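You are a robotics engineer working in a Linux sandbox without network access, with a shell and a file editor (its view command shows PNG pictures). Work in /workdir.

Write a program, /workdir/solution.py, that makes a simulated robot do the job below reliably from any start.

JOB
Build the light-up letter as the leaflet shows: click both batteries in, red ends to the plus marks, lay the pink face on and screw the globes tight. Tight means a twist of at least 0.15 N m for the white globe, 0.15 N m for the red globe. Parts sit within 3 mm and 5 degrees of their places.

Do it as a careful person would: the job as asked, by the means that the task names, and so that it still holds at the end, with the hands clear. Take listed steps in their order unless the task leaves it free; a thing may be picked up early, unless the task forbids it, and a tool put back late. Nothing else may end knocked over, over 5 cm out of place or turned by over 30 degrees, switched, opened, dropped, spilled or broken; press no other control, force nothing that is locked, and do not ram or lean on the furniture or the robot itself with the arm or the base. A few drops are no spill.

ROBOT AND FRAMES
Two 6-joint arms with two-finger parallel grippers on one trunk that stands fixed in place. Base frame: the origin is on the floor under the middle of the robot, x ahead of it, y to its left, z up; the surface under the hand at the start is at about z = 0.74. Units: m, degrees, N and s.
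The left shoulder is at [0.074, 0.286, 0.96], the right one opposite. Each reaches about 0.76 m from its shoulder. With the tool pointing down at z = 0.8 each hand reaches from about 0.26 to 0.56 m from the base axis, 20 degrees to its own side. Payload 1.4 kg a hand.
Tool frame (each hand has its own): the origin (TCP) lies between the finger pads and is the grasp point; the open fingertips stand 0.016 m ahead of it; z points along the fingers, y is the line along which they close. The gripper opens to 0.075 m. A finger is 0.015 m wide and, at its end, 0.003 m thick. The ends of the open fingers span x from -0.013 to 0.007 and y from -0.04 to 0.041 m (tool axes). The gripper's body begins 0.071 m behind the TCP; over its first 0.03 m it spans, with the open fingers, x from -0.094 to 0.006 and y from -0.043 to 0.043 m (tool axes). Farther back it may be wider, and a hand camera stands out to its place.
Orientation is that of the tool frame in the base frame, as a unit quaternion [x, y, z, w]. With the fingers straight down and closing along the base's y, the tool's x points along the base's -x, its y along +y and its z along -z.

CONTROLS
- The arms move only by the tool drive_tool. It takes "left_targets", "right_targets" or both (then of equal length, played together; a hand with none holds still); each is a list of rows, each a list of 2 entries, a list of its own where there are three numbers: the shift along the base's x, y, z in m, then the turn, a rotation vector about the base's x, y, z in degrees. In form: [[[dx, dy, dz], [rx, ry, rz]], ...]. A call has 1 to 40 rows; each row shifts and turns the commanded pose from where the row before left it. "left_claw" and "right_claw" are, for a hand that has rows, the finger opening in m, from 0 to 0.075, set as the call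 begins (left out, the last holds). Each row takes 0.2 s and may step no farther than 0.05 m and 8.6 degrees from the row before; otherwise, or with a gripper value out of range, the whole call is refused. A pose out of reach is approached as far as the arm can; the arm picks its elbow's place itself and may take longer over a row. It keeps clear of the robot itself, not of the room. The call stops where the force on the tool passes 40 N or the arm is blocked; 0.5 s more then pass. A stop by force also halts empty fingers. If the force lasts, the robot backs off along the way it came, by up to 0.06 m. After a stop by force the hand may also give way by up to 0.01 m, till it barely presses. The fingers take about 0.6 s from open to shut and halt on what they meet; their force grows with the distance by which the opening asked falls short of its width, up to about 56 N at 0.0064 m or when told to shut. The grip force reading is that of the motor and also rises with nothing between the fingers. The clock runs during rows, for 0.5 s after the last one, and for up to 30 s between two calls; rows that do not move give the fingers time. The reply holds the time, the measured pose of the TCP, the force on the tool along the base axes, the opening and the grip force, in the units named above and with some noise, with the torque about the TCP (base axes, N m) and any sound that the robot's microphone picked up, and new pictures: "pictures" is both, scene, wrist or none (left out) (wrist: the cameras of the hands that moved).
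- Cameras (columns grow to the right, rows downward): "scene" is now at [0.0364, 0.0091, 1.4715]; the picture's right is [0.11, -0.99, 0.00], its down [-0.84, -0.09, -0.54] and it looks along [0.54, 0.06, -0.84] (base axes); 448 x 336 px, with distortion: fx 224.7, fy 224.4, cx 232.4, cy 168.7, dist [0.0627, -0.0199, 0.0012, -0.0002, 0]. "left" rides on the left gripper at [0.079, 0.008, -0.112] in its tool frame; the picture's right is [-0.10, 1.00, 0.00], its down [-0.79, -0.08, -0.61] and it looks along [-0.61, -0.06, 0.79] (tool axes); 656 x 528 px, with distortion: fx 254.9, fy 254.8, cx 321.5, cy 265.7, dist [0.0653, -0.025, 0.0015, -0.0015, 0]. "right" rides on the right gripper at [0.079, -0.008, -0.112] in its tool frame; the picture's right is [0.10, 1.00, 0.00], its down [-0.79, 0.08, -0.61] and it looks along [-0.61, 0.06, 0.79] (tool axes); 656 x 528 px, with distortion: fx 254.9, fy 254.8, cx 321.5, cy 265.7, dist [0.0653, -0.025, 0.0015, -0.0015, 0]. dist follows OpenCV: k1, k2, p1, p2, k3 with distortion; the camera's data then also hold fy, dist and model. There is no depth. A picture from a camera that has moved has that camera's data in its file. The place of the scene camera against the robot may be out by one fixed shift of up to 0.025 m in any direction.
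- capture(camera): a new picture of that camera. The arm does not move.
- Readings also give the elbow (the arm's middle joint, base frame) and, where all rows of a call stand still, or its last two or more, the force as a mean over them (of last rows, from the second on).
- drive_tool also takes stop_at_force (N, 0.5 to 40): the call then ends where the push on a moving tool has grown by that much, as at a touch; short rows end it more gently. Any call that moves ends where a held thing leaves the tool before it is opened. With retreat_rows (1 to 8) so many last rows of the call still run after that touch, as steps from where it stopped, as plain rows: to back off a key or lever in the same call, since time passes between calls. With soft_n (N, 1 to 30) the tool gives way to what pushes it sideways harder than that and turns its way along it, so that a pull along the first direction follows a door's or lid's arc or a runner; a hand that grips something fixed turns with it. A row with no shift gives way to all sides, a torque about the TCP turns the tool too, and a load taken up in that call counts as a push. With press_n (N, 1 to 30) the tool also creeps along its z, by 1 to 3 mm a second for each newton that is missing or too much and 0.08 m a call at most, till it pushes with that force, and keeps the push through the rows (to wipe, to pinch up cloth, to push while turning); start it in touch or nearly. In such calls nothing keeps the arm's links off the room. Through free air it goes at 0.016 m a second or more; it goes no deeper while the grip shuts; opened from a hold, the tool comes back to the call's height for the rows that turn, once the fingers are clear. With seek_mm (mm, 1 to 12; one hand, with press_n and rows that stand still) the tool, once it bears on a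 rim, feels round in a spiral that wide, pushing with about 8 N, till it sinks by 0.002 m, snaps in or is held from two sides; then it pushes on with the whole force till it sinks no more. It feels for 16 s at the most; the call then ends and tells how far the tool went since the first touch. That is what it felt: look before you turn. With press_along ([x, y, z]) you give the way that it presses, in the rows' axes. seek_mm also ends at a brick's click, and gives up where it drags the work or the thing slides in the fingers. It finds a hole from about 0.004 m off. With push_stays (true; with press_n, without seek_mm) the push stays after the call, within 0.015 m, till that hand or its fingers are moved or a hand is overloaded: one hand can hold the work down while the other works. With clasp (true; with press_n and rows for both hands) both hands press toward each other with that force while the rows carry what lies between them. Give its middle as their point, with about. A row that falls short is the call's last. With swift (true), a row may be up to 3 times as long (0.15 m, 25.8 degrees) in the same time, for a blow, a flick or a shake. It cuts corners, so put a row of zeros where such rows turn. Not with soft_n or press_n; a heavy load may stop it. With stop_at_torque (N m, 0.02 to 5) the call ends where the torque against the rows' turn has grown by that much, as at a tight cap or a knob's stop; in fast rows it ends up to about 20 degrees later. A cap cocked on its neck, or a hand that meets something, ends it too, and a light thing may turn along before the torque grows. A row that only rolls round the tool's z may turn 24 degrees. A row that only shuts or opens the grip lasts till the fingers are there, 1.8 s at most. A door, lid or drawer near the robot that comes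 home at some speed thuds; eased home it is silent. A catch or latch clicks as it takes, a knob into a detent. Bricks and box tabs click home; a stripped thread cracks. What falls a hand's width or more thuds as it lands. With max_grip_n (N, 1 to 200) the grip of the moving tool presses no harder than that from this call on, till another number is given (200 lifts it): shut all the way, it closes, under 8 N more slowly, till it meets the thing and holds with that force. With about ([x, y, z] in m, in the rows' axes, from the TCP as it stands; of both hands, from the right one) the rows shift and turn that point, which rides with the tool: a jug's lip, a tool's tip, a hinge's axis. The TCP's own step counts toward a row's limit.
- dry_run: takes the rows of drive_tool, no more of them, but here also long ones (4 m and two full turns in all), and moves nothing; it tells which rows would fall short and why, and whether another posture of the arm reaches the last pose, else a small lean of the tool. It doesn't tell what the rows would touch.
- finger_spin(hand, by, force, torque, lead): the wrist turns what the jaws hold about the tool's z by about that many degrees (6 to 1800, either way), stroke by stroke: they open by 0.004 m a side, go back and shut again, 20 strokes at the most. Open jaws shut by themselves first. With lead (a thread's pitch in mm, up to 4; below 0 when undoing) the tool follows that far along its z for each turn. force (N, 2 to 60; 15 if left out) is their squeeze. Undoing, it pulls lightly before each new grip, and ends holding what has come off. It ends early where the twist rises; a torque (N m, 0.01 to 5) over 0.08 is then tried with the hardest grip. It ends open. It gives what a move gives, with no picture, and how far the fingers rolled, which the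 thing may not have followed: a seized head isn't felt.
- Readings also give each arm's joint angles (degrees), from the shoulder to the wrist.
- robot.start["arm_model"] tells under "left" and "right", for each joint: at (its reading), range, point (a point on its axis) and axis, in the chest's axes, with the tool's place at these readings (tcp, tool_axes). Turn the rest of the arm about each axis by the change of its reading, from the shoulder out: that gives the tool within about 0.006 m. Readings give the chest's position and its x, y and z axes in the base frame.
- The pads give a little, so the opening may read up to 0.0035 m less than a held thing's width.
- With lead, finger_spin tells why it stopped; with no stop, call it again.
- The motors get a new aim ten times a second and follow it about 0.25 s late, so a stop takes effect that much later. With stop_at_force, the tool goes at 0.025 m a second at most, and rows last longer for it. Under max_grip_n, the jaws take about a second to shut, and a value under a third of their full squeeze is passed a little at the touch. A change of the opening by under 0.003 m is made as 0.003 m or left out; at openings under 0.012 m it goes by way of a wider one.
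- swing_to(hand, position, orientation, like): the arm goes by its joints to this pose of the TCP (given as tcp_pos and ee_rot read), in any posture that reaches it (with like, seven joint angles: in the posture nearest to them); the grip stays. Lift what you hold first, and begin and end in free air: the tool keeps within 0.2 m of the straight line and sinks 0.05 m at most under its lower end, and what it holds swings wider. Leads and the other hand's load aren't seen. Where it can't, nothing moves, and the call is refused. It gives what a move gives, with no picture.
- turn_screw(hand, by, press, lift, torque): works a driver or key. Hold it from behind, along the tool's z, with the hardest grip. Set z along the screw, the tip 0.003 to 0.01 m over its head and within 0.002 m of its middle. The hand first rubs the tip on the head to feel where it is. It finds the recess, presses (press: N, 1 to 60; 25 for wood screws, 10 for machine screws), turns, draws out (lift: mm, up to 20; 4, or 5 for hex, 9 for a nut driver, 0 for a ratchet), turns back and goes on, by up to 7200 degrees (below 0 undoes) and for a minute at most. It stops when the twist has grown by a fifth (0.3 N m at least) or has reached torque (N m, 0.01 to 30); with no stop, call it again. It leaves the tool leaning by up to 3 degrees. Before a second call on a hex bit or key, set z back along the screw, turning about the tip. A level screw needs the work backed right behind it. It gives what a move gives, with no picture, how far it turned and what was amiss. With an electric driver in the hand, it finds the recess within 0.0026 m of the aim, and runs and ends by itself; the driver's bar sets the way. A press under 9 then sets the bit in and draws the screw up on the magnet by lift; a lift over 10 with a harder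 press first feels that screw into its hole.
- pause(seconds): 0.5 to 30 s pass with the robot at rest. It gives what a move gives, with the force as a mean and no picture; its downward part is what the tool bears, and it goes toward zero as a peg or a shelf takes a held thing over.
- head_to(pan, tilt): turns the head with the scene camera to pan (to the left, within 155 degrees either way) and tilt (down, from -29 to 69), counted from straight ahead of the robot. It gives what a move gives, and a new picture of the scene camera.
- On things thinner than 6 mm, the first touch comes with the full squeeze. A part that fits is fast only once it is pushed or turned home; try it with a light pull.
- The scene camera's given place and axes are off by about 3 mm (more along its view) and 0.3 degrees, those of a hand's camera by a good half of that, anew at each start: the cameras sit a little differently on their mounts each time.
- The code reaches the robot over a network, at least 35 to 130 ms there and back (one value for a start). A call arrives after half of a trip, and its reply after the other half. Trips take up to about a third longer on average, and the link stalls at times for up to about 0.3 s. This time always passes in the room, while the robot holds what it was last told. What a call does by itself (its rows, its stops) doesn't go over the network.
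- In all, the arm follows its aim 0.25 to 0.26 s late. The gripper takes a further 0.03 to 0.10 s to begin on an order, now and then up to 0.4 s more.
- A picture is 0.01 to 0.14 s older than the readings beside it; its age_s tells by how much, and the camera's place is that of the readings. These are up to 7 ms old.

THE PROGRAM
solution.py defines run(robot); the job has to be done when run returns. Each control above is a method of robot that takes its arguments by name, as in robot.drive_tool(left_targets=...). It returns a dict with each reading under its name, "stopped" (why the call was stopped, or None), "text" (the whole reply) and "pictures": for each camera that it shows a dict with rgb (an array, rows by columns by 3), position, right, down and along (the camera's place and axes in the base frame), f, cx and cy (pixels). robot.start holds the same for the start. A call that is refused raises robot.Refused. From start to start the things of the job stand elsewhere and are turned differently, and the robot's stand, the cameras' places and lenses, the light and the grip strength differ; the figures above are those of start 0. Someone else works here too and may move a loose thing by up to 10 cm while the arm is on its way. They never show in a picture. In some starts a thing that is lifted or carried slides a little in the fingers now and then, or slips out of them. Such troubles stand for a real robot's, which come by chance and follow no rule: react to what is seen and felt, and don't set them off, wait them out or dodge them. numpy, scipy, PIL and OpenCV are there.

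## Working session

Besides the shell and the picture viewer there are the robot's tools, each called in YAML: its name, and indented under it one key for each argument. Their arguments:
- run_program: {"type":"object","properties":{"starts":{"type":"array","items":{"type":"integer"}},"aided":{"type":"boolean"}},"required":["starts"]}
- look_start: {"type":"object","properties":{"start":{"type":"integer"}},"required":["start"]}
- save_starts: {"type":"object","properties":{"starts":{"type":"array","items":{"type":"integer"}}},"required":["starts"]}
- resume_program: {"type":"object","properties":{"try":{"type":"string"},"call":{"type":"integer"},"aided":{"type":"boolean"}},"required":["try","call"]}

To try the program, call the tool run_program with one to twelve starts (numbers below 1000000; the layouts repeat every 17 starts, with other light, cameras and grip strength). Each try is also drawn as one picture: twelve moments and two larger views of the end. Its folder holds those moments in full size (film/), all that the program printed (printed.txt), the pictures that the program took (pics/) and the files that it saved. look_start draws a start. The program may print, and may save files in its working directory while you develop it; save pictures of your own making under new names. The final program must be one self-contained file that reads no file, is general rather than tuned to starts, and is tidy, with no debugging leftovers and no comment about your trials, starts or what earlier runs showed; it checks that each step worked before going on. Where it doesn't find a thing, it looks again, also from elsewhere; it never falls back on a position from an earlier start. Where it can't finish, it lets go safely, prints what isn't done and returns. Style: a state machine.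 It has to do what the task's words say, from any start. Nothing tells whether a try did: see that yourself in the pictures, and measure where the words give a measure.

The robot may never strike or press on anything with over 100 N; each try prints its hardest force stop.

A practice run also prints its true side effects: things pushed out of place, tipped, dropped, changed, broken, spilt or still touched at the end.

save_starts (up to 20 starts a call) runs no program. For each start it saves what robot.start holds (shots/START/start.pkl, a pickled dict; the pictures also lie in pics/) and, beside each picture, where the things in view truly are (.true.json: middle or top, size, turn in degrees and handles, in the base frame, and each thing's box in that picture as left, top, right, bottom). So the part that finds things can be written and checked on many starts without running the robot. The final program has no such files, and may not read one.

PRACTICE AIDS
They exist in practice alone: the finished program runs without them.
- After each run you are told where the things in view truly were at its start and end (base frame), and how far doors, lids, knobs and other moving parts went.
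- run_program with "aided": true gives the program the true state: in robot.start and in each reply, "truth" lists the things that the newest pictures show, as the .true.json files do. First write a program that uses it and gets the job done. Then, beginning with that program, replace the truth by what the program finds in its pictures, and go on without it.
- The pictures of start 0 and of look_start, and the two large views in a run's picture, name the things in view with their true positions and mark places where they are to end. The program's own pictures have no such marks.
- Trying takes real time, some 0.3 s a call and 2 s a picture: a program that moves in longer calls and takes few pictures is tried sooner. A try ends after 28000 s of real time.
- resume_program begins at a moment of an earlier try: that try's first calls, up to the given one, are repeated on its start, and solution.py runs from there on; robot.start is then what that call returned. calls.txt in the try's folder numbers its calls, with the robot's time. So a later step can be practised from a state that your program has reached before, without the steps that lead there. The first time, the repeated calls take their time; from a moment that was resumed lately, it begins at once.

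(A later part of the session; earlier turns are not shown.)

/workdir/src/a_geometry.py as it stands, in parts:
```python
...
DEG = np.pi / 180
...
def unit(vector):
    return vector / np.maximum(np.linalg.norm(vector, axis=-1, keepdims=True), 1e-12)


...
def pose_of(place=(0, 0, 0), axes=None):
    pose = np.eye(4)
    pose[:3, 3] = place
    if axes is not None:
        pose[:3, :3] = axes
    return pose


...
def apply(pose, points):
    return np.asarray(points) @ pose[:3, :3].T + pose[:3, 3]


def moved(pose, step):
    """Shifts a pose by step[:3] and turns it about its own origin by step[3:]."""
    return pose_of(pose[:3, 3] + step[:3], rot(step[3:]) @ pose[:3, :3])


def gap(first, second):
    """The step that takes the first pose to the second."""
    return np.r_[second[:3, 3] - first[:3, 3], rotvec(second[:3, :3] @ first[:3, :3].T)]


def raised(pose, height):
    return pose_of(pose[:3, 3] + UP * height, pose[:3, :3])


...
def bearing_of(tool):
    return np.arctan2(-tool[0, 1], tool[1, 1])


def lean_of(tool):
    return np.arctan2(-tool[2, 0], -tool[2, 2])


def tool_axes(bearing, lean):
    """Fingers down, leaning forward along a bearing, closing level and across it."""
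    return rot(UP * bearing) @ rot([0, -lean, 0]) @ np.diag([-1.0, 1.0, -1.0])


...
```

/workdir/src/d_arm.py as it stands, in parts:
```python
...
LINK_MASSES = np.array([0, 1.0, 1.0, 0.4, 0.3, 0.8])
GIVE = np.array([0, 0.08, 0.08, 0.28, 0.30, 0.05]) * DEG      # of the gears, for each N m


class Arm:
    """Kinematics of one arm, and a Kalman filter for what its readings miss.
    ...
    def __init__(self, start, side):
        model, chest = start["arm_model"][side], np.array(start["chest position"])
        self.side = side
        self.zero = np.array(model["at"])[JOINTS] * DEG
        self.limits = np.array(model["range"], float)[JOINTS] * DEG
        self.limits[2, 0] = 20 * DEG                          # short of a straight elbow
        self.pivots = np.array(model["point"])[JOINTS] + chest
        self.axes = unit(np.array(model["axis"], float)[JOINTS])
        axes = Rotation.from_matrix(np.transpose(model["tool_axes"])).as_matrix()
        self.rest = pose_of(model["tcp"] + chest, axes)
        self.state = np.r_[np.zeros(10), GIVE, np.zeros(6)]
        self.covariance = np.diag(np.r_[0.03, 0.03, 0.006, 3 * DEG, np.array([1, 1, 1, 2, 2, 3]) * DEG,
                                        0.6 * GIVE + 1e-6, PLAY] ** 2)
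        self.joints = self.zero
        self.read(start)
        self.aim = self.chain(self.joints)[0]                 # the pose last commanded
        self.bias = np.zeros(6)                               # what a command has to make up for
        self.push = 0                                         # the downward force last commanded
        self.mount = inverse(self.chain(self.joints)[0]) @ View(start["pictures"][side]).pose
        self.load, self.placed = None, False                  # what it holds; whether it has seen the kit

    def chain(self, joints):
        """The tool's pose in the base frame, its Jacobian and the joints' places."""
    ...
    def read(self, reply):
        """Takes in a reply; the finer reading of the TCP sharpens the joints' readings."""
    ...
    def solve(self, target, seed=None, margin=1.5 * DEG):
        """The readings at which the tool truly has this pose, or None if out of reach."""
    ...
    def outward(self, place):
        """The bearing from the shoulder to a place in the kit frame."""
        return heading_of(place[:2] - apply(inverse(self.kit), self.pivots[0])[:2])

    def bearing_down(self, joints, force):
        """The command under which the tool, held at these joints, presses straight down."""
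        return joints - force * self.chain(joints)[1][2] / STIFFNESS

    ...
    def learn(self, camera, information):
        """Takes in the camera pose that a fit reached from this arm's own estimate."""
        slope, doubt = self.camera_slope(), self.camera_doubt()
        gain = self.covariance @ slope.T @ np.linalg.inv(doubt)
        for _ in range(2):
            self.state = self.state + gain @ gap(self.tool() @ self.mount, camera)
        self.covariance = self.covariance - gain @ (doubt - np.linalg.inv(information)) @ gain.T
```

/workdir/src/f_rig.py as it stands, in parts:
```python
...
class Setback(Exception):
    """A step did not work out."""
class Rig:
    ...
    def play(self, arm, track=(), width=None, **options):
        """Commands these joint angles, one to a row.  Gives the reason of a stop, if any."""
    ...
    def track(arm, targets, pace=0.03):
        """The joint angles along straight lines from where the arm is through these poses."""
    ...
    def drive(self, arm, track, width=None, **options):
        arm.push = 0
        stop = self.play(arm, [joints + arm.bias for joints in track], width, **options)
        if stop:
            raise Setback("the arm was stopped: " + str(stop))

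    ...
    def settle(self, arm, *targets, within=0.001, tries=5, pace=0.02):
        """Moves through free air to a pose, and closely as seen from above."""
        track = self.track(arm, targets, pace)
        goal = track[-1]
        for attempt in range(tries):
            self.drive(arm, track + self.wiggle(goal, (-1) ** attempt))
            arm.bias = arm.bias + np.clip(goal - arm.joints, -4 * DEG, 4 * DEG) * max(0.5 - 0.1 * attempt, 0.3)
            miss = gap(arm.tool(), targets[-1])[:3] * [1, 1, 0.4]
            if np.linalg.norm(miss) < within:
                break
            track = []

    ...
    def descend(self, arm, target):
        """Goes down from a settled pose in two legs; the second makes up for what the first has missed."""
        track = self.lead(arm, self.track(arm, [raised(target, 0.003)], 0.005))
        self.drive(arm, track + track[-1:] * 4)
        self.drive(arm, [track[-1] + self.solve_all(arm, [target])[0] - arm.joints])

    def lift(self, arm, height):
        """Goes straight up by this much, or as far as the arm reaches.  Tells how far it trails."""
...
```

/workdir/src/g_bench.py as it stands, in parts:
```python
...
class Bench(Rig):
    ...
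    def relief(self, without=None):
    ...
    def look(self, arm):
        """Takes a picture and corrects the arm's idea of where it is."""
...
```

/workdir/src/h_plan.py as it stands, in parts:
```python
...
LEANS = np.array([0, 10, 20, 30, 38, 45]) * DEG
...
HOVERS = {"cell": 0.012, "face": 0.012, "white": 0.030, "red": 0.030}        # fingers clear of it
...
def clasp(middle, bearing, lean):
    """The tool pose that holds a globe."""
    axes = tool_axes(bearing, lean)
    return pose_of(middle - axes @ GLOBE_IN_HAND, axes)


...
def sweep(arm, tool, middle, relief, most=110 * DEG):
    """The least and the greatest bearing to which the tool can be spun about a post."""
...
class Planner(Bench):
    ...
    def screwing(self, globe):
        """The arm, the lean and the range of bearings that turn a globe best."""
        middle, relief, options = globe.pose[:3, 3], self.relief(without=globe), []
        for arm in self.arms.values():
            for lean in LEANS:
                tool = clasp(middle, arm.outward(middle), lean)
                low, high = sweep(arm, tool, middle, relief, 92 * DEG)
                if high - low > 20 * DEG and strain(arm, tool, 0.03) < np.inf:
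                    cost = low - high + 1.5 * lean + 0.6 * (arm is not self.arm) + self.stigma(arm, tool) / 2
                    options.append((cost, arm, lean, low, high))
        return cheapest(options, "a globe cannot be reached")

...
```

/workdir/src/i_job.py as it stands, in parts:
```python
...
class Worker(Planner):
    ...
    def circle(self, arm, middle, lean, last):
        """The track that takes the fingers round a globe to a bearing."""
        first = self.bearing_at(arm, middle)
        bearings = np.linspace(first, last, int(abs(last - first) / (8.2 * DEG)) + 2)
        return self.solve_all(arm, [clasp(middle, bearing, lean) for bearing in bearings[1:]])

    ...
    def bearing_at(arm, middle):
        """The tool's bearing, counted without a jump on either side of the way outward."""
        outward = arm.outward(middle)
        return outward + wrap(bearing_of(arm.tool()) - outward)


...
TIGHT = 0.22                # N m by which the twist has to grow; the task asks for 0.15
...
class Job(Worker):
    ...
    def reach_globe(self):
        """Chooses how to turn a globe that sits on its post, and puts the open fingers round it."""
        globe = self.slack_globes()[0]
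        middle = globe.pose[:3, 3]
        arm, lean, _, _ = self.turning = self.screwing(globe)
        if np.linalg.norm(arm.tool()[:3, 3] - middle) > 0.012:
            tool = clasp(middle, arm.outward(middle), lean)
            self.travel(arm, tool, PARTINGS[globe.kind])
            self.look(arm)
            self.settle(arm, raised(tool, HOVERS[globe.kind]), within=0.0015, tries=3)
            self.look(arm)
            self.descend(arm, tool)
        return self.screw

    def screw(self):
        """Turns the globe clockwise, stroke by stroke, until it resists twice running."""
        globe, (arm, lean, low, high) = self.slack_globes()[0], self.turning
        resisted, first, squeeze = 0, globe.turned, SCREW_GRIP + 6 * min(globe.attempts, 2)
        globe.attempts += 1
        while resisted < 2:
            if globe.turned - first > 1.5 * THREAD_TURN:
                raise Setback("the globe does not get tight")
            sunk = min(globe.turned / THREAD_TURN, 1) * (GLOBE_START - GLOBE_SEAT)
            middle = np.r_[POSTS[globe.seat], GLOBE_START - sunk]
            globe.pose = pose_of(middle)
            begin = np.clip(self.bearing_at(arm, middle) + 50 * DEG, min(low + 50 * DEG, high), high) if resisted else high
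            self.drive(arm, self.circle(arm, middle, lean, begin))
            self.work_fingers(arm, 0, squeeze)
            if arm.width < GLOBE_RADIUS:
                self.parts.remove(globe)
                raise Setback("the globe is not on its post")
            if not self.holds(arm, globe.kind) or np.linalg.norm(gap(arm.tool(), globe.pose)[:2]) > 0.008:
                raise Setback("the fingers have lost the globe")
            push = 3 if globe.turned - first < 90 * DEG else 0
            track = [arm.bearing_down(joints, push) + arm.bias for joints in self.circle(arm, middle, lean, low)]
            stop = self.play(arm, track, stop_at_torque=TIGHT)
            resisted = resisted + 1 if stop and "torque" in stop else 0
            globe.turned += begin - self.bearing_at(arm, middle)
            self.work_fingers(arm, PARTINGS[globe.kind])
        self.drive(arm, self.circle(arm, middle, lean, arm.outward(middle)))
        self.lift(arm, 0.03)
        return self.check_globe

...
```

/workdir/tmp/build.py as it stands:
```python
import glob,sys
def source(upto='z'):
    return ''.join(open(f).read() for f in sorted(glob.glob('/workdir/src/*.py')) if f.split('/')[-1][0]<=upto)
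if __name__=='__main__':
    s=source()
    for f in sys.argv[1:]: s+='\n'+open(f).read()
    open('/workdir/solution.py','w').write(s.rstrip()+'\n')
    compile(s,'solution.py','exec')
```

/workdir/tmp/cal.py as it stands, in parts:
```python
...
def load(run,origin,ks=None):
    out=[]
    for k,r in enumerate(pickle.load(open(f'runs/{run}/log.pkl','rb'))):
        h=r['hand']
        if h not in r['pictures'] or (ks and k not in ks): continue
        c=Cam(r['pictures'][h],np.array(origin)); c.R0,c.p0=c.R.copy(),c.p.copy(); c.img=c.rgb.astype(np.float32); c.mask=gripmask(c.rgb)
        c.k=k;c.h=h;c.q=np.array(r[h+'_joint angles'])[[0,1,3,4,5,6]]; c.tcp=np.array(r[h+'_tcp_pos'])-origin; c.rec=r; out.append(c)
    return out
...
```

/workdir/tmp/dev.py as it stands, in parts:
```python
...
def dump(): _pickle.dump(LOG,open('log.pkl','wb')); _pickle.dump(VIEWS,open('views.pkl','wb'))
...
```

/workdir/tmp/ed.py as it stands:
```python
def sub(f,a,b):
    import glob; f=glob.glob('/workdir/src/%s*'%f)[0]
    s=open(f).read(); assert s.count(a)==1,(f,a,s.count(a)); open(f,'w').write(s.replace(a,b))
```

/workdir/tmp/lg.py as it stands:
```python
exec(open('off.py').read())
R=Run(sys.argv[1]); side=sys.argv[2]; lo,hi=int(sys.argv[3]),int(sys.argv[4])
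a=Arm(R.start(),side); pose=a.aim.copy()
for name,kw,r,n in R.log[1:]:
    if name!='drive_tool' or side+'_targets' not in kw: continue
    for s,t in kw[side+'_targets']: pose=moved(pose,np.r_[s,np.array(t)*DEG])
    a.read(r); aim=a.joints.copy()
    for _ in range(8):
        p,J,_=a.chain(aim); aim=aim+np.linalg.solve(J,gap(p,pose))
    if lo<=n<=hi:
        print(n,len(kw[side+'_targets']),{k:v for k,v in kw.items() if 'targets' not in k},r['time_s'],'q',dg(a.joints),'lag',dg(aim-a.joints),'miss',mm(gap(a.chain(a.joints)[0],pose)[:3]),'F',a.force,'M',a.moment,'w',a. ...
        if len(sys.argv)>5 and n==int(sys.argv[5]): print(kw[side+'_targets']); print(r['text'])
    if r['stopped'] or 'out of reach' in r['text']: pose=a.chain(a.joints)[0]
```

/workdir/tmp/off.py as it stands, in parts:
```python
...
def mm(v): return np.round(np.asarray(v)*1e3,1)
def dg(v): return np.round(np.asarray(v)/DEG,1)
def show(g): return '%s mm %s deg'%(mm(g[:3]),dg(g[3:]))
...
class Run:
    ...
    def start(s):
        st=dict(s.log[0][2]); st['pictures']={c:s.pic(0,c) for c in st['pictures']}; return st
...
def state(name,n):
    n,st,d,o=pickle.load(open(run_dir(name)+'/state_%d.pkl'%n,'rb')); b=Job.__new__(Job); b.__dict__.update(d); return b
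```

```bash
cd /workdir/tmp; cat > t55.py <<'E'
exec(open('off.py').read())
D=[]
for d in sorted(glob.glob('/workdir/runs/03[2-4]_*')):
    nm='%d_%s'%(int(d.split('/')[-1][:3]),d.split('start')[1])
    try: R=Run(nm); st=R.start()
    except Exception as e: continue
    if 'left_joint angles' not in st or st['time_s']>0: continue
    for side in ('left','right'):
        a=Arm(st,side); seq=[]
        for name,kw,r,n in R.log[1:]:
            if name!='drive_tool' or side+'_targets' not in kw: continue
            T=kw[side+'_targets']; a.read(r)
            wig=len(T)>=9 and np.dot(T[-1][1],T[-2][1])<0 and np.dot(T[-3][1],T[-2][1])<0
            seq.append((n,np.array(T),a.chain(a.joints)[0],bool(r['stopped'] or 'out of reach' in r['text']),wig,kw))
        D.append((nm,side,a.aim.copy(),seq))
pickle.dump(D,open('t55.pkl','wb'))
E
python3 t55.py; cat > t56.py <<'E'
exec(open('off.py').read())
D=pickle.load(open('t55.pkl','rb'))
def test(f,verbose=None):
    E=[]
    for nm,side,aim,seq in D:
        pose=aim.copy(); k=0
        for n,T,meas,stop,wig,kw in seq:
            for s,t in T: pose=f(pose,s,t); k+=1
            if stop: break
            if wig:
                E.append(np.r_[k,gap(meas,pose)])
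                if verbose==(nm,side): print(n,k,show(E[-1][1:]))
    E=np.array(E); return [ (lo,len(B),mm(B[:,1:4].mean(0)).tolist(),np.round(B[:,4:].mean(0)/DEG,2).tolist(),np.round(B[:,4:].std(0)/DEG,2).tolist()) for lo,hi in ((0,150),(150,300),(300,500),(500,3000)) for B in [E[(E[:,0]>=lo)&(E[:,0]<hi)]] if len(B)]
if __name__=='__main__':
  for name,f in dict(plain=lambda p,s,t: moved(p,np.r_[s,t*DEG]),r1=lambda p,s,t: moved(p,np.r_[s,np.round(t,1)*DEG]),
    dead=lambda p,s,t: moved(p,np.r_[s,t*DEG*(np.linalg.norm(t)>.05)])).items():
    print(name); [print('  ',x) for x in test(f)]
  test(lambda p,s,t: moved(p,np.r_[s,t*DEG]),('34_133','right'))
E
python3 t56.py
```

```text
plain
   (0, 274, [1.0, -0.2, 1.9], [-0.03, -0.23, -0.01], [0.22, 0.23, 0.11])
   (150, 244, [0.7, 0.1, 1.1], [0.04, -0.16, 0.01], [0.3, 0.27, 0.15])
   (300, 257, [0.8, 0.2, 1.2], [0.05, -0.13, 0.03], [0.32, 0.43, 0.18])
   (500, 150, [0.5, 0.0, 0.9], [-0.01, -0.11, 0.04], [0.23, 0.42, 0.19])
r1
   (0, 274, [1.0, -0.2, 1.9], [-0.02, -0.14, 0.03], [0.47, 0.49, 0.53])
   (150, 244, [0.7, 0.1, 1.1], [0.01, -0.05, 0.14], [0.65, 0.66, 0.66])
   (300, 257, [0.8, 0.2, 1.2], [-0.06, 0.07, 0.06], [0.79, 0.9, 0.85])
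   (500, 150, [0.5, 0.0, 0.9], [-0.09, -0.07, -0.43], [1.02, 1.29, 0.9])
dead
   (0, 274, [1.0, -0.2, 1.9], [-0.03, -0.21, -0.0], [0.21, 0.22, 0.11])
   (150, 244, [0.7, 0.1, 1.1], [0.03, -0.11, 0.03], [0.29, 0.28, 0.17])
   (300, 257, [0.8, 0.2, 1.2], [0.06, -0.09, 0.05], [0.32, 0.43, 0.22])
   (500, 150, [0.5, 0.0, 0.9], [-0.03, -0.11, -0.01], [0.27, 0.42, 0.28])
148 82 [ 0.7  0.2 -0.4] mm [0.2 0.2 0.4] deg
157 124 [0.1 0.6 0.6] mm [0.1 0.3 0.2] deg
205 201 [0.9 0.2 1. ] mm [0.2 0.7 0.7] deg
214 248 [0.6 0.5 1.3] mm [-0.4  0.5  0.7] deg
262 323 [1.6 1.8 2.5] mm [0.3 0.8 0.8] deg
271 365 [1.3 1.7 3. ] mm [-0.3  0.7  0.8] deg
272 374 [1.8 2.2 3. ] mm [-0.1  0.6  0.7] deg
273 383 [1.  1.9 0.7] mm [-0.2  0.9  0.8] deg
322 457 [1.  1.1 1.2] mm [0.9 1.  0.9] deg
323 466 [0.8 2.1 0.1] mm [0.9 1.2 0.8] deg
324 475 [1.3 1.8 1.4] mm [0.9 1.2 0.7] deg
333 522 [ 0.7  0.9 -0.4] mm [-0.6  1.4  1. ] deg
334 531 [0.6 2.  1.4] mm [-0.3  1.3  1. ] deg
335 540 [0.7 2.5 0.8] mm [-0.4  1.3  0.9] deg
```

```bash
cd /workdir/tmp; cat > t57.py <<'E'
exec(open('off.py').read())
out={}
for d in sorted(glob.glob('/workdir/runs/0[23][0-9]_*')):
    nm='%d_%s'%(int(d.split('/')[-1][:3]),d.split('start')[1])
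    try: R=Run(nm); st=R.start()
    except Exception as e: continue
    if 'truth' not in st or 'left_joint angles' not in st or st['time_s']>0: continue
    sh=[t for t in st['truth'] if 'shell' in t['name']][0]; kit=np.array(sh['centre'])-[.0515,0,.024]
    ns=sorted(int(f.split('_')[-1][:-4]) for f in glob.glob(R.dir+'/state_*.pkl'))
    if not [n for n in ns if n>90]: continue
    try: b=state(nm,[n for n in ns if n>90][0])
    except Exception: continue
    for side in ('left','right'):
        a=Arm(st,side); pose=a.aim.copy(); A=b.arms[side]; off=A.state[:3]-kit
        L=[x for x in R.log[1:] if x[0]=='drive_tool' and side+'_targets' in x[1]]
        for i,(name,kw,r,n) in enumerate(L):
            for s,t in kw[side+'_targets']: pose=moved(pose,np.r_[s,np.array(t)*DEG])
            a.read(r); aim=a.joints.copy()
            for _ in range(8):
                p,J,_=a.chain(aim); aim=aim+np.linalg.solve(J,gap(p,pose))
            if i+1<len(L) and 'stop_at_torque' in L[i+1][1] and aim[2]<50*DEG:
                p,J,P=a.chain(aim); u=unit(P[3]-P[1]); s=-off@u
                true=2*np.arccos(min(1,np.cos(aim[2]/2)+s/.516))
                g=gap(a.chain(a.joints)[0],pose)
                out.setdefault((nm,side,round(aim[0]/DEG/4)),[]).append((s*1e3,A.state[7]/DEG,aim[2]/DEG,true/DEG,g[:3]@u*1e3,g[2]*1e3,(aim-a.joints)[2]/DEG))
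            if r['stopped'] or 'out of reach' in r['text']: pose=a.chain(a.joints)[0]
np.set_printoptions(precision=1)
for k,v in sorted(out.items(),key=lambda kv:np.median(kv[1],0)[3]):
    if len(v)>2: print(k,len(v),np.median(v,0))
E
python3 t57.py
```

```text
('34_134', 'left', 6) 9 [17.2  3.4 35.  18.4 -5.6 -5.9 -0.2]
('34_127', 'right', 7) 8 [ 2.8 -0.  27.8 25.1 -1.8 -0.1 -0.3]
('34_131', 'right', 6) 8 [ 1.9 -0.3 27.9 26.1 -1.5 -1.2  0.9]
('34_133', 'left', 8) 15 [ 4.   1.3 31.6 28.  -1.6 -0.5 -0.1]
('34_128', 'right', 6) 8 [ 9.2  2.2 35.9 28.5 -2.2 -1.9 -0.3]
('29_1', 'left', 9) 9 [ 7.   2.8 35.  29.4  1.8 -0.1  1. ]
('29_1', 'right', 3) 14 [-2.9 -0.8 28.2 30.7 -0.8 -1.2  0.8]
('34_125', 'left', 9) 9 [-4.  -2.1 29.5 32.8 -1.6 -0.9 -1.1]
('34_124', 'left', 10) 8 [ 5.4  0.5 38.1 34.2 -1.  -2.6  0.4]
('34_127', 'left', 9) 11 [ 3.1  0.4 36.6 34.3 -1.8 -0.1  0.1]
('34_129', 'left', 9) 9 [-5.2 -2.3 30.3 34.5 -2.3 -1.2  0.1]
('34_125', 'right', 8) 6 [-5.4 -1.9 30.3 34.6 -0.8 -3.6 -2.1]
('34_124', 'right', 8) 6 [-2.5 -0.8 34.7 36.6  0.2 -2.1 -2.1]
('29_1', 'right', 4) 9 [-2.8 -0.8 36.3 38.2  0.9  1.6 -3.4]
('34_126', 'left', 7) 9 [-4.4 -2.2 40.4 43.2 -2.3 -2.  -0.2]
('34_132', 'right', 12) 6 [ 5.2  1.6 47.2 44.2 -1.5 -0.6 -0.2]
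('34_132', 'left', 7) 7 [-1.9 -0.4 45.8 46.8 -0.3  0.5  0.1]
('34_126', 'left', 5) 6 [-4.7 -2.2 45.2 47.8 -1.3  2.  -0.1]
('34_129', 'right', 14) 7 [-2.1 -1.2 48.4 49.5 -0.1  1.1 -0.2]
```

```bash
cd /workdir/tmp; grep -n "reach\b\|meet\|blocked\|^== \(scr\|appr\)" ../runs/034_start130/trace.txt | cut -c1-330 | tail -22; grep -l "meet the" ../runs/0*/trace.txt
```

```text
352:   [call 328 t=680.3] None ["right hand out of reach, approached as far as the arm can: row 1 (row 1: the arm would meet the robot's body; short by 0.008 m and 8.0 degrees)"]
355:   [call 332 t=684.3] None ["right hand out of reach, approached as far as the arm can: row 1 (row 1: the arm would meet the robot's body; short by 0.003 m and 3.0 degrees)"]
358:   [call 336 t=688.3] None ["right hand out of reach, approached as far as the arm can: row 1 (row 1: the arm would meet the robot's body; short by 0.003 m and 3.0 degrees)"]
361:   [call 340 t=692.5] None ["right hand out of reach, approached as far as the arm can: row 2 (row 2: the arm would meet the robot's body; short by 0.004 m and 4.0 degrees)"]
364:   [call 344 t=696.5] None ["right hand out of reach, approached as far as the arm can: row 1 (row 1: the arm would meet the robot's body; short by 0.007 m and 7.0 degrees)"]
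367:   [call 348 t=700.8] None ["right hand out of reach, approached as far as the arm can: row 1 (row 1: the arm would meet the robot's body; short by 0.003 m and 3.0 degrees)"]
370:   [call 352 t=704.8] None ["right hand out of reach, approached as far as the arm can: row 1 (row 1: the arm would meet the robot's body; short by 0.003 m and 4.0 degrees)"]
373:   [call 356 t=708.8] None ["right hand out of reach, approached as far as the arm can: row 1 (row 1: the arm would meet the robot's body; short by 0.003 m and 4.0 degrees)"]
376:   [call 360 t=712.7] None ["right hand out of reach, approached as far as the arm can: row 1 (row 1: the arm would meet the robot's body; short by 0.004 m and 4.0 degrees)"]
379:   [call 364 t=717.1] None ["right hand out of reach, approached as far as the arm can: row 1 (row 1: the arm would meet the robot's body; short by 0.003 m and 3.0 degrees)"]
382:   [call 368 t=721.1] None ["right hand out of reach, approached as far as the arm can: row 1 (row 1: the arm would meet the robot's body; short by 0.008 m and 8.0 degrees)"]
385:   [call 372 t=725.0] None ["right hand out of reach, approached as far as the arm can: row 1 (row 1: the arm would meet the robot's body; short by 0.004 m and 4.0 degrees)"]
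388:   [call 376 t=729.0] None ["right hand out of reach, approached as far as the arm can: row 1 (row 1: the arm would meet the robot's body; short by 0.007 m and 8.0 degrees)"]
391:   [call 380 t=733.0] None ["right hand out of reach, approached as far as the arm can: row 1 (row 1: the arm would meet the robot's body; short by 0.004 m and 4.0 degrees)"]
394:   [call 384 t=736.9] None ["right hand out of reach, approached as far as the arm can: row 1 (row 1: the arm would meet the robot's body; short by 0.003 m and 3.0 degrees)"]
397:   [call 388 t=741.1] None ["right hand out of reach, approached as far as the arm can: row 1 (row 1: the arm would meet the robot's body; short by 0.003 m and 4.0 degrees)"]
400:   [call 392 t=745.3] None ["right hand out of reach, approached as far as the arm can: row 1 (row 1: the arm would meet the robot's body; short by 0.003 m and 4.0 degrees)"]
403:   [call 396 t=749.4] None ["right hand out of reach, approached as far as the arm can: row 1 (row 1: the arm would meet the robot's body; short by 0.003 m and 4.0 degrees)"]
406:   [call 400 t=753.3] None ["right hand out of reach, approached as far as the arm can: row 1 (row 1: the arm would meet the robot's body; short by 0.003 m and 4.0 degrees)"]
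408:   [call 402 t=755.1] stopped in row 1 (right hand): the arm was blocked (hand on the robot's body); the commanded pose is now the measured one ['stops so far: 1', "stopped in row 1 (right hand): the arm was blocked (hand on the robot's body); the commanded pose is now the measured one"]
409:!!  Setback("the arm was stopped: stopped in row 1 (right hand): the arm was blocked (hand on the robot's body); the commanded pose is now the measured one")
430:== screw 412 t=771.1 
../runs/030_start7/trace.txt
../runs/032_start110/trace.txt
../runs/034_start130/trace.txt
```

```bash
cd /workdir/tmp; sed -n 338,353p ../runs/034_start130/trace.txt | cut -c1-200; python3 lg.py 34_130 right 322 332 | cut -c1-220; grep -h "meet the" ../runs/030_start7/trace.txt ../runs/032_start110/trace.txt | cut -c1-220 | head -5; python3 - <<'E'
exec(open('off.py').read())
b=state('34_130',412); print(b.turning[0].side,dg(np.array(b.turning[1:])))
R=Run('34_130'); a=Arm(R.start(),'right')
for n in (326,327,328,330,402):
    a.read(R.calls[n][2]); P,J,piv=a.chain(a.joints); print(n,mm(P[:3,3]),'eye',mm(apply(P,a.mount[:3,3])),'b',dg(bearing_of(P)),'lean',dg(lean_of(P)),'piv',mm(piv[3:]).tolist(), 'body',mm(apply(P,[[-.094,0,-.071],[-.094,0,-.1]])).tolist())
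E
```

```text
    work_fingers 309 (1) tcp [-52.7 2.3 64.2] b 149  F [ 0.32 -0.61  0.03] Mz 0.04 w 46.4 g 0 
    work_fingers 311 (1) tcp [-53.3 0.6 63.3] b 149  F [ 0.02 -0.11 -0.21] Mz 0.04 w 32.5 g 23 
   [call 312 t=663.8] None ["right hand out of reach, approached as far as the arm can: row 1 (row 1: the arm would meet the robot's body; short by 0.003 m and 3.0 degrees)"]
    work_fingers 313 (1) tcp [-51.6 3.5 64.6] b 148  F [-0.05 -0.3  -0.34] Mz 0.03 w 46.5 g 0 
    work_fingers 315 (1) tcp [-52.4 1.0 65.9] b 149  F [0.41 0.8  0.04] Mz -0.01 w 32.3 g 25 
   [call 316 t=668.0] None ["right hand out of reach, approached as far as the arm can: row 2 (row 2: the arm would meet the robot's body; short by 0.004 m and 4.0 degrees)"]
    work_fingers 317 (1) tcp [-53.0 0.6 65.1] b 146  F [-0.07 -0.52  0.47] Mz 0.01 w 46.4 g 0 
    work_fingers 319 (1) tcp [-53.1 0.5 63.8] b 147  F [0.95 1.84 0.  ] Mz 0.03 w 32.3 g 25 
   [call 320 t=672.0] None ["right hand out of reach, approached as far as the arm can: row 1 (row 1: the arm would meet the robot's body; short by 0.003 m and 4.0 degrees)"]
    work_fingers 321 (1) tcp [-53.8 0.7 64.0] b 147  F [ 0.75  1.12 -0.01] Mz 0.03 w 46.4 g 0 
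    work_fingers 323 (1) tcp [-53.3 0.0 62.7] b 149  F [ 0.48  0.87 -0.26] Mz -0.01 w 32.5 g 22 
   [call 324 t=676.4] None ["right hand out of reach, approached as far as the arm can: row 1 (row 1: the arm would meet the robot's body; short by 0.003 m and 4.0 degrees)"]
    work_fingers 325 (1) tcp [-52.0 2.4 63.3] b 149  F [-0.16 -0.5   0.39] Mz 0.0 w 46.4 g 0 
    work_fingers 327 (1) tcp [-53.5 0.9 63.3] b 150  F [ 0.13 -0.22  0.18] Mz 0.01 w 32.3 g 23 
   [call 328 t=680.3] None ["right hand out of reach, approached as far as the arm can: row 1 (row 1: the arm would meet the robot's body; short by 0.008 m and 8.0 degrees)"]
    work_fingers 329 (1) tcp [-53.6 0.5 63.7] b 149  F [ 0.33 -0.99 -0.01] Mz 0.02 w 46.4 g 0 
322 1 {} 674.2 q [ 67.3  30.5 104.9  45.1  92.2 -82.3] lag [ 0.1 -0.4  0.5 -0.2  0.3 -0.7] miss [ 0.  -0.5  0.7] F [ 1.   3.3 -0.8] M [-0.09  0.04 -0.02] w 0.0464 
323 1 {'max_grip_n': 26, 'right_claw': 0.0} 675.6 q [ 67.4  30.5 105.2  44.9  92.3 -82.3] lag [ 0.1 -0.4  0.1 -0.1  0.1 -0.7] miss [0.4 0.8 2. ] F [ 0.48  0.87 -0.26] M [-0.07  0.03 -0.01] w 0.0325 
324 23 {'stop_at_torque': 0.22} 676.4 q [ 67.2  30.5 105.2  44.8  92.3 -81.9] lag [-13.6   0.3   0.6  -0.1   0.7 165.1] miss [-2.3 -4.7 -8.1] F [0.  1.6 0.9] M [-0.14  0.01  0.02] w 0.0325 
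325 1 {'max_grip_n': 200, 'right_claw': 0.046} 677.4 q [ 67.2  30.5 105.   44.5  92.1 -82. ] lag [ 0.  -0.   0.2  0.3  0.2  0.1] miss [-0.7 -2.7 -0.5] F [-0.16 -0.5   0.39] M [ 0.04 -0.04  0.  ] w 0.0464 
326 1 {} 678.1 q [ 67.4  30.4 105.1  44.4  92.3 -82.6] lag [ 0.  -0.3  0.2  0.4  0.1 -0.4] miss [-0.7 -2.1  1.1] F [ 2.   1.6 -0.8] M [ 0.03  0.02 -0.01] w 0.0464 
327 1 {'max_grip_n': 26, 'right_claw': 0.0} 679.5 q [ 67.4  30.5 105.1  45.   92.2 -82.8] lag [ 0.  -0.4  0.2 -0.2  0.3 -0.2] miss [ 0.6 -0.   1.4] F [ 0.13 -0.22  0.18] M [-0.02  0.05  0.01] w 0.0323 
328 22 {'stop_at_torque': 0.22} 680.3 q [ 67.4  30.4 105.1  45.   92.2 -82.8] lag [-13.8   0.4   0.7  -0.3   0.8 166. ] miss [-1.6 -5.6 -8.8] F [ 0.5  0.8 -0.8] M [-0.02  0.03  0.  ] w 0.0323 
329 1 {'max_grip_n': 200, 'right_claw': 0.046} 681.3 q [ 67.4  30.4 105.1  45.1  92.3 -82.4] lag [-0.1 -0.   0.  -0.1 -0.1 -0.4] miss [ 0.3  0.1 -0.2] F [ 0.33 -0.99 -0.01] M [0.   0.07 0.02] w 0.0464 
330 1 {} 682.1 q [ 67.5  30.3 105.1  44.9  92.5 -82.5] lag [-0.1 -0.2  0.2 -0.1 -0.  -0.5] miss [ 0.4 -0.6  0.3] F [2.9 3.3 0.4] M [-0.03  0.17 -0.04] w 0.0464 
331 1 {'max_grip_n': 26, 'right_claw': 0.0} 683.5 q [ 67.5  30.5 105.   45.3  92.6 -82.5] lag [-0.1 -0.3  0.3 -0.4 -0.1 -0.5] miss [0.6 0.7 0.7] F [-0.03 -0.97  0.01] M [ 0.06 -0.01 -0.02] w 0.0323 
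332 23 {'stop_at_torque': 0.22} 684.3 q [ 67.5  30.4 105.   45.1  92.6 -81.7] lag [-13.9   0.4   0.8  -0.3   0.4 164.9] miss [-1.5 -5.5 -9.4] F [ 0.6 -1.8  1.3] M [-0.04  0.1   0.03] w 0.0323 
!!  Setback('the globe did not meet the thread')
!!  Setback('the globe did not meet the thread')
!!  Setback('the globe did not meet the thread')
!!  Setback('the globe did not meet the thread')
right [ 10.  -30.3 149.7]
326 [246.   15.5 816.5] eye [314.  -15.9 932. ] b 150.0 lean -2.3 piv [[201.6, 39.9, 1054.9], [216.9, 76.4, 981.0], [203.0, 39.4, 945.6]] body [[162.0, 63.5, 883.7], [160.9, 64.0, 912.7]]
327 [244.6  13.4 816.1] eye [313.5 -16.6 931.5] b 150.2 lean -2.3 piv [[201.5, 40.1, 1054.5], [216.4, 75.8, 980.2], [202.3, 38.4, 945.2]] body [[160.9, 61.8, 883.4], [159.9, 62.5, 912.4]]
328 [244.8  13.2 816.4] eye [313.6 -16.9 931.8] b 150.2 lean -2.3 piv [[201.6, 39.8, 1054.8], [216.6, 75.6, 980.4], [202.5, 38.2, 945.5]] body [[161.0, 61.6, 883.6], [160.1, 62.3, 912.6]]
330 [244.9  14.  817.3] eye [312.9 -16.5 933. ] b 150.0 lean -2.5 piv [[200.6, 40.1, 1055.5], [215.6, 76.2, 981.3], [201.8, 38.8, 946.2]] body [[160.8, 62.5, 884.1], [159.7, 63.1, 913.1]]
402 [245.9  14.3 816.6] eye [313.8 -17.4 932.1] b 149.7 lean -2.3 piv [[201.7, 39.1, 1055.0], [217.0, 75.5, 981.1], [203.1, 38.5, 945.7]] body [[162.2, 62.8, 883.8], [161.1, 63.2, 912.8]]
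```

View /workdir/runs/034_start130/film.png

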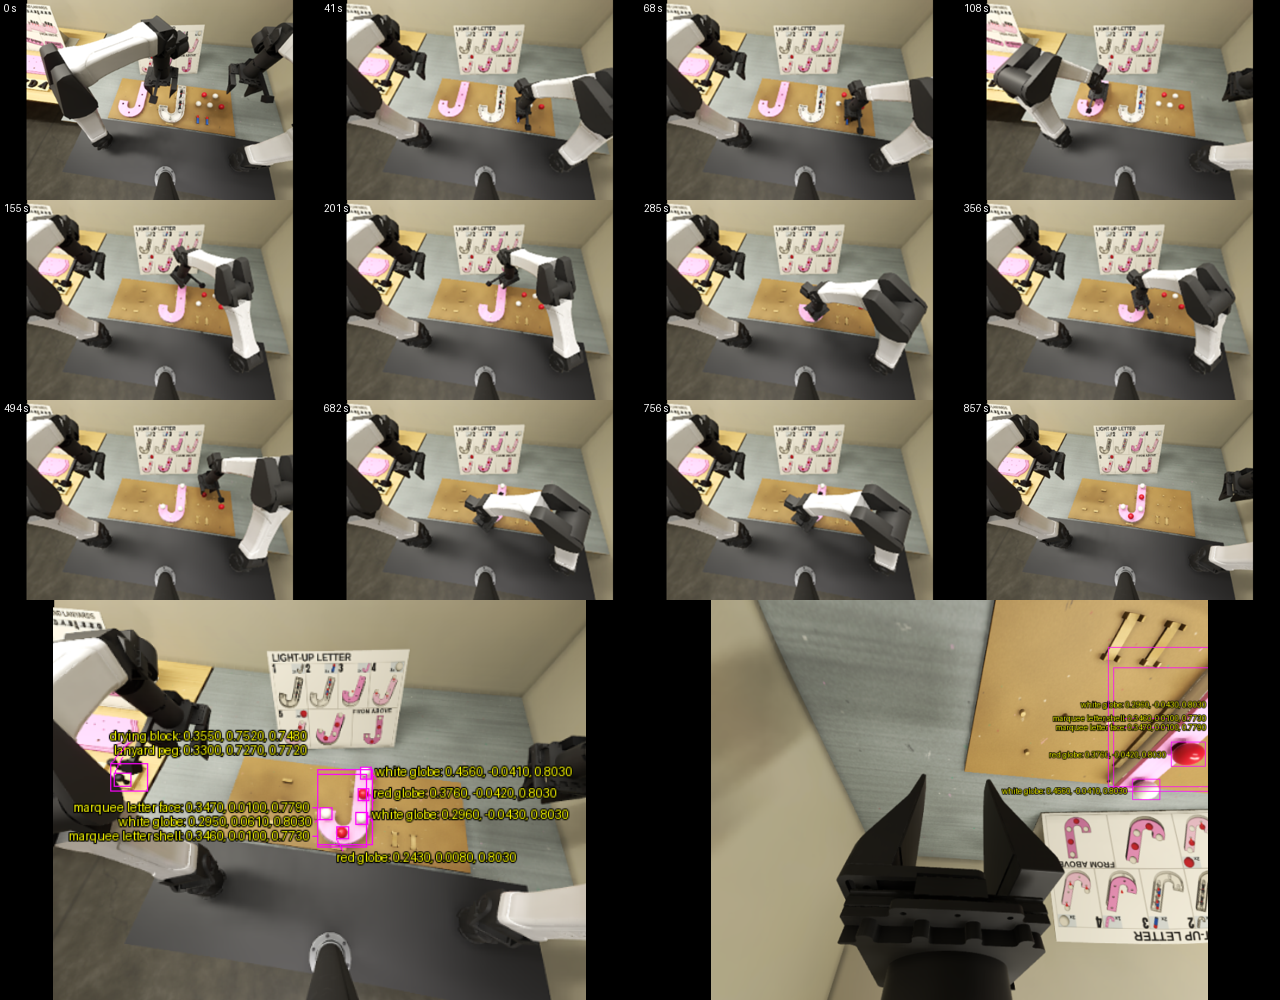

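```bash
cd /workdir; rm -rf tmp/src_v5; cp -r src tmp/src_v5; python3 - <<'E'
exec(open('/workdir/tmp/ed.py').read())
sub('d_',"""        self.limits[2, 0] = 20 * DEG                          # short of a straight elbow
""","""        self.limits[2, 0] = LEAST_ELBOW
""")
sub('d_',"""GIVE = np.array([0, 0.08, 0.08, 0.28, 0.30, 0.05]) * DEG      # of the gears, for each N m
""","""GIVE = np.array([0, 0.08, 0.08, 0.28, 0.30, 0.05]) * DEG      # of the gears, for each N m
LEAST_ELBOW = 20 * DEG                                        # the readings are no good on a straight arm
""")
sub('d_',"""        self.bias = np.zeros(6)                               # what a command has to make up for
""","")
sub('d_',"""        self.covariance = self.covariance - gain @ (doubt - np.linalg.inv(information)) @ gain.T
""","""        self.covariance = self.covariance - gain @ (doubt - np.linalg.inv(information)) @ gain.T
        droop = max(self.state[7], 0)                         # a drooping wrist uses up the elbow's reach
        self.limits[2, 0] = 2 * np.arccos(np.cos(LEAST_ELBOW / 2) - droop / 2)
""")
sub('f_',"""        stop = self.play(arm, [joints + arm.bias for joints in track], width, **options)
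""","""        stop = self.play(arm, track, width, **options)
""")
sub('f_',"""        \"\"\"Moves through free air to a pose, and closely as seen from above.\"\"\"
""","""        \"\"\"Moves through free air to a pose, and closely as seen from above.

        Where the tool comes to rest tells where the robot's aim truly is.
        \"\"\"
""")
sub('f_',"""            arm.bias = arm.bias + np.clip(goal - arm.joints, -4 * DEG, 4 * DEG) * max(0.5 - 0.1 * attempt, 0.3)
""","""            rest = gap(arm.aim, arm.chain(arm.joints)[0])
            if np.linalg.norm(rest[:3]) > 0.02:
                raise Setback("the hand has met something")
            arm.aim = moved(arm.aim, rest * max(0.5 - 0.1 * attempt, 0.3))
""")
sub('f_',"""        self.drive(arm, track + track[-1:] * 4)
""","""        self.drive(arm, track + track[-1:] * 4)
        if gap(target, arm.tool())[2] > 0.012:
            raise Setback("the fingers have met something on their way down")
""")
sub('i_',"""            track = [arm.bearing_down(joints, push) + arm.bias for joints in self.circle(arm, middle, lean, low)]
            stop = self.play(arm, track, stop_at_torque=TIGHT)
            resisted = resisted + 1 if stop and "torque" in stop else 0
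            globe.turned += begin - self.bearing_at(arm, middle)
""","""            track = [arm.bearing_down(joints, push) for joints in self.circle(arm, middle, lean, low)]
            stop = self.play(arm, track, stop_at_torque=TIGHT)
            globe.turned += begin - self.bearing_at(arm, middle)
            if stop and "torque" not in stop:
                raise Setback("the arm was stopped: " + stop)
            resisted = resisted + 1 if stop else 0
""")
sub('i_',"""            self.settle(arm, raised(tool, HOVERS[globe.kind]), within=0.0015, tries=3)
            self.look(arm)
            self.descend(arm, tool)
""","""            self.settle(arm, raised(tool, HOVERS[globe.kind]), within=0.0015, tries=3)
            if not self.look(arm).placed:
                raise Setback("the letter is not where it was")
            self.descend(arm, tool)
""")
sub('h_',"""        middle, relief, options = globe.pose[:3, 3], self.relief(without=globe), []
        for arm in self.arms.values():
            for lean in LEANS:
                tool = clasp(middle, arm.outward(middle), lean)
                low, high = sweep(arm, tool, middle, relief, 92 * DEG)
""","""        middle, relief, options = globe.pose[:3, 3], self.relief(without=globe), []
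        most = max(92 - 24 * globe.attempts, 32) * DEG        # shorter strokes after each failure
        for arm in self.arms.values():
            for lean in LEANS:
                tool = clasp(middle, arm.outward(middle), lean)
                low, high = sweep(arm, tool, middle, relief, most)
""")
E
grep -n "bias" src/*.py
cat > tmp/x2.py <<'E'
def run(robot):
    import time
    rng=np.random.default_rng(1); out=[]
    arms={s:Arm(robot.start,s) for s in('left','right')}
    for a in arms.values(): a.clears_trunk=lambda g:True; a.state[10:16]=0
    t0=time.time()
    while len(out)<900:
        a=arms[rng.choice(['left','right'])]
        p=np.array([rng.uniform(.2,.31),rng.uniform(-.35,.35),rng.choice([.765,.785,.81,.85,.89])]); lean=rng.choice([0,10,20,30,45])*DEG
        b=a.outward(p)+rng.uniform(-105,105)*DEG
        T=pose_of(p,tool_axes(b,lean)); q=a.solve(T,margin=4*DEG)
        if q is None: continue
        up=a.solve(raised(T,.97-p[2]),q)
        if up is None: continue
        rows=[]; P=a.aim
        for G in [a.chain(a.zero+(up-a.zero)*k/4)[0] for k in(1,2,3,4)]+[raised(T,.02),T]:
            g=gap(P,G); rows.append([g[:3].tolist(),(g[3:]/DEG).tolist()]); P=G
        r=robot.dry_run(**{a.side+'_targets':rows})
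        out.append((a.side,T,a.mount,r['text']))
    _pickle.dump(out,open('dry.pkl','wb')); print(out[0][3],out[1][3],out[2][3])
E
python3 tmp/build.py tmp/dev.py tmp/x2.py
```

```text
(no output)
```

run_program:
  starts: [11]

```text
start 11: the program ran to its end; ended at 111 s after 900 calls; force stops 0; side effects: none; picture: runs/036_start11/film.png
truly, at the start (base frame, m): marquee letter face middle [0.346, 0.265, 0.763], turned 0.0 degrees; battery middle [0.262, -0.155, 0.76], turned 0.0 degrees; battery middle [0.262, -0.21, 0.76], turned 0.0 degrees; white globe middle [0.362, -0.155, 0.768], turned -90.0 degrees; red globe middle [0.362, -0.295, 0.768], turned -90.0 degrees; white globe middle [0.362, -0.225, 0.768], turned -90.0 degrees; red globe middle [0.432, -0.19, 0.768], turned -90.0 degrees; white globe middle [0.432, -0.26, 0.768], turned -90.0 degrees; marquee letter shell middle [0.346, 0.01, 0.773], turned 0.0 degrees; marquee letter work board middle [0.347, 0.01, 0.75], turned -90.0 degrees; marquee letter leaflet middle [0.679, 0.08, 0.873], turned -80.0 degrees
truly, at the end (base frame, m): marquee letter face middle [0.346, 0.265, 0.763], turned 0.0 degrees; battery middle [0.262, -0.155, 0.76], turned 0.0 degrees; battery middle [0.262, -0.21, 0.76], turned 0.0 degrees; white globe middle [0.362, -0.155, 0.768], turned -90.0 degrees; red globe middle [0.362, -0.295, 0.768], turned -90.0 degrees; white globe middle [0.362, -0.225, 0.768], turned -90.0 degrees; red globe middle [0.432, -0.19, 0.768], turned -90.0 degrees; white globe middle [0.432, -0.26, 0.768], turned -90.0 degrees; marquee letter shell middle [0.346, 0.01, 0.773], turned 0.0 degrees; marquee letter work board middle [0.347, 0.01, 0.75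], turned -90.0 degrees; marquee letter leaflet middle [0.679, 0.08, 0.873], turned -80.0 degrees
left hand would fall short: row 5, 6 (row 5: the arm would meet the robot's body; short by 0.064 m and 0.0 degrees; no clear posture reaches the last pose from here) every row is in reach left hand would fall short: row 5, 6 (row 5: the arm would meet the robot's body; short by 0.02 m and 0.0 degrees; no clear posture reaches the last pose from here; it does with the tool turned by [-11.0, 8.0, -5.0] degrees about the base axes)
```

```bash
cd /workdir/tmp; cat > t58.py <<'E'
exec(open('off.py').read())
import re,collections
D=pickle.load(open('/workdir/runs/036_start11/dry.pkl','rb'))
C=collections.Counter(re.sub(r'[\d.]+','#',t)[:110] for *_,t in D); print(C.most_common(8))
X=[];Y=[]
for side,T,M,t in D:
    m=re.match(r'.*fall short: row ([\d, ]+)\(',t)
    rows=[int(x) for x in re.findall(r'\d+',m.group(1))] if m else []
    if rows and 'body' not in t: continue
    if rows and 6 not in rows: continue
    X.append((T,M,side)); Y.append(bool(rows))
Y=np.array(Y); print(len(Y),Y.sum())
def feats(T,M):
    return dict(tcp=T[:3,3],eye=apply(T,M[:3,3]),body=min(apply(T,[[-.094,y,-.071] for y in(-.043,.043)]),key=lambda p:p[0]),wr=apply(T,[-.044,0,-.14]))
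F=[feats(T,M) for T,M,_ in X]
old=np.array([(f['tcp'][0]>.235 or f['tcp'][2]>.9) and (f['eye'][0]>.2 or f['eye'][2]>.88) for f in F])
print('old passes',old.sum(),'bad',(old&Y).sum())
for f,(T,M,s),o,y in zip(F,X,old,Y):
    if o and y: print(s[0],{k:mm(v).round().tolist() for k,v in f.items()},'b',dg(bearing_of(T)),'lean',dg(lean_of(T)))
pickle.dump((X,Y,F),open('t58.pkl','wb'))
E
python3 t58.py | cut -c1-220 | head -70
```

```text
[('every row is in reach', 462), ('right hand would fall short: row #, #, #, #, # (row #: the arm would meet the other arm; short by # m and # de', 120), ("left hand would fall short: row #, # (row #: the arm would meet 
652 190
old passes 330 bad 7
l {'tcp': [251.0, 128.0, 765.0], 'eye': [297.0, 214.0, 862.0], 'body': [179.0, 72.0, 851.0], 'wr': [243.0, 111.0, 910.0]} b -113.5 lean 10.0
l {'tcp': [272.0, -42.0, 765.0], 'eye': [339.0, 1.0, 878.0], 'body': [172.0, -67.0, 836.0], 'wr': [238.0, -69.0, 905.0]} b -141.6 lean -0.0
l {'tcp': [257.0, 298.0, 850.0], 'eye': [144.0, 293.0, 929.0], 'body': [316.0, 348.0, 949.0], 'wr': [250.0, 297.0, 997.0]} b 6.4 lean 20.0
r {'tcp': [279.0, -247.0, 890.0], 'eye': [144.0, -260.0, 913.0], 'body': [294.0, -203.0, 1007.0], 'wr': [211.0, -250.0, 1020.0]} b 2.3 lean 45.0
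l {'tcp': [236.0, -86.0, 785.0], 'eye': [320.0, -11.0, 864.0], 'body': [160.0, -102.0, 884.0], 'wr': [240.0, -81.0, 932.0]} b -134.1 lean 20.0
l {'tcp': [237.0, 350.0, 810.0], 'eye': [149.0, 306.0, 908.0], 'body': [283.0, 428.0, 896.0], 'wr': [253.0, 359.0, 956.0]} b 31.2 lean 10.0
l {'tcp': [254.0, 313.0, 850.0], 'eye': [140.0, 262.0, 908.0], 'body': [274.0, 372.0, 958.0], 'wr': [225.0, 298.0, 993.0]} b 27.5 lean 30.0
```

```bash
cd /workdir/tmp; cat > t59.py <<'E'
exec(open('off.py').read())
X,Y,F=pickle.load(open('t58.pkl','rb'))
G={k:np.array([f[k] for f in F]) for k in F[0]}
for k in ('eye','body'):
    print(k,'rows z, cols x: bad/total among those that pass the other')
    o='body' if k=='eye' else 'eye'
    keep=(G[o][:,0]>.21)
    xs=np.arange(.10,.23,.015); print('     ',xs)
    for z in np.arange(.98,.78,-.02):
        print('%.2f'%z,' '.join('%5s'%('%d/%d'%(Y[m].sum(),m.sum()) if m.sum() else '') for x in xs for m in [keep&(G[k][:,0]>=x)&(G[k][:,0]<x+.015)&(G[k][:,2]>=z)&(G[k][:,2]<z+.02)]))
ok=(G['eye'][:,0]>.2)&(G['body'][:,0]>.2); print(ok.sum(),Y[ok].sum())
for f,(T,M,s),o,y in zip(F,X,ok,Y):
    if o and y: print(s[0],{k:mm(v).round().tolist() for k,v in f.items()},'b',dg(bearing_of(T)),'lean',dg(lean_of(T)))
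E
python3 t59.py
```

```text
eye rows z, cols x: bad/total among those that pass the other
      [0.1   0.115 0.13  0.145 0.16  0.175 0.19  0.205 0.22 ]
0.98   0/2         0/2   0/2   0/2   0/4   0/4   0/2   0/3
0.96         0/1   1/3   0/4   0/5   0/5   0/8   0/6   0/1
0.94   1/1   0/3   1/1   0/4   0/6   0/1         0/5      
0.92   0/1   1/3   1/2   1/2   0/3   0/5   0/6   0/3   0/3
0.90   0/3   1/4   3/6   1/8   0/6  1/10   0/4   0/5   0/2
0.88   1/1   1/2   0/2   0/7   0/2  1/11   0/3   0/4   0/2
0.86   3/3   3/5   7/7  5/10  7/10  2/13  1/10   0/9   0/3
0.84   4/4   3/3   2/2   7/7   5/5   2/3   0/5   0/2      
0.82   2/2   2/2 10/10   9/9   3/3   5/5   0/5   0/2      
0.80               1/1   4/4   2/2   1/1               0/1
body rows z, cols x: bad/total among those that pass the other
      [0.1   0.115 0.13  0.145 0.16  0.175 0.19  0.205 0.22 ]
0.98                     0/3   0/1   0/1   0/3   0/3   0/3
0.96   0/1         0/1   1/1   0/6   0/3   0/8   0/1   0/2
0.94               0/1   0/2   0/2   0/3   0/2         0/5
0.92                     1/1   2/5   0/1   0/2   0/1      
0.90                     1/2   2/5   0/2   0/1   0/5   0/4
0.88   1/1   3/3   3/3   2/3   6/8   2/5   0/5   0/4   0/5
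0.86                     1/1   3/3   1/1         0/2   0/1
0.84   2/2               1/1         1/1   0/1   0/4   0/1
0.82   2/2                     1/1               0/1      
0.80                                                      
208 0
```

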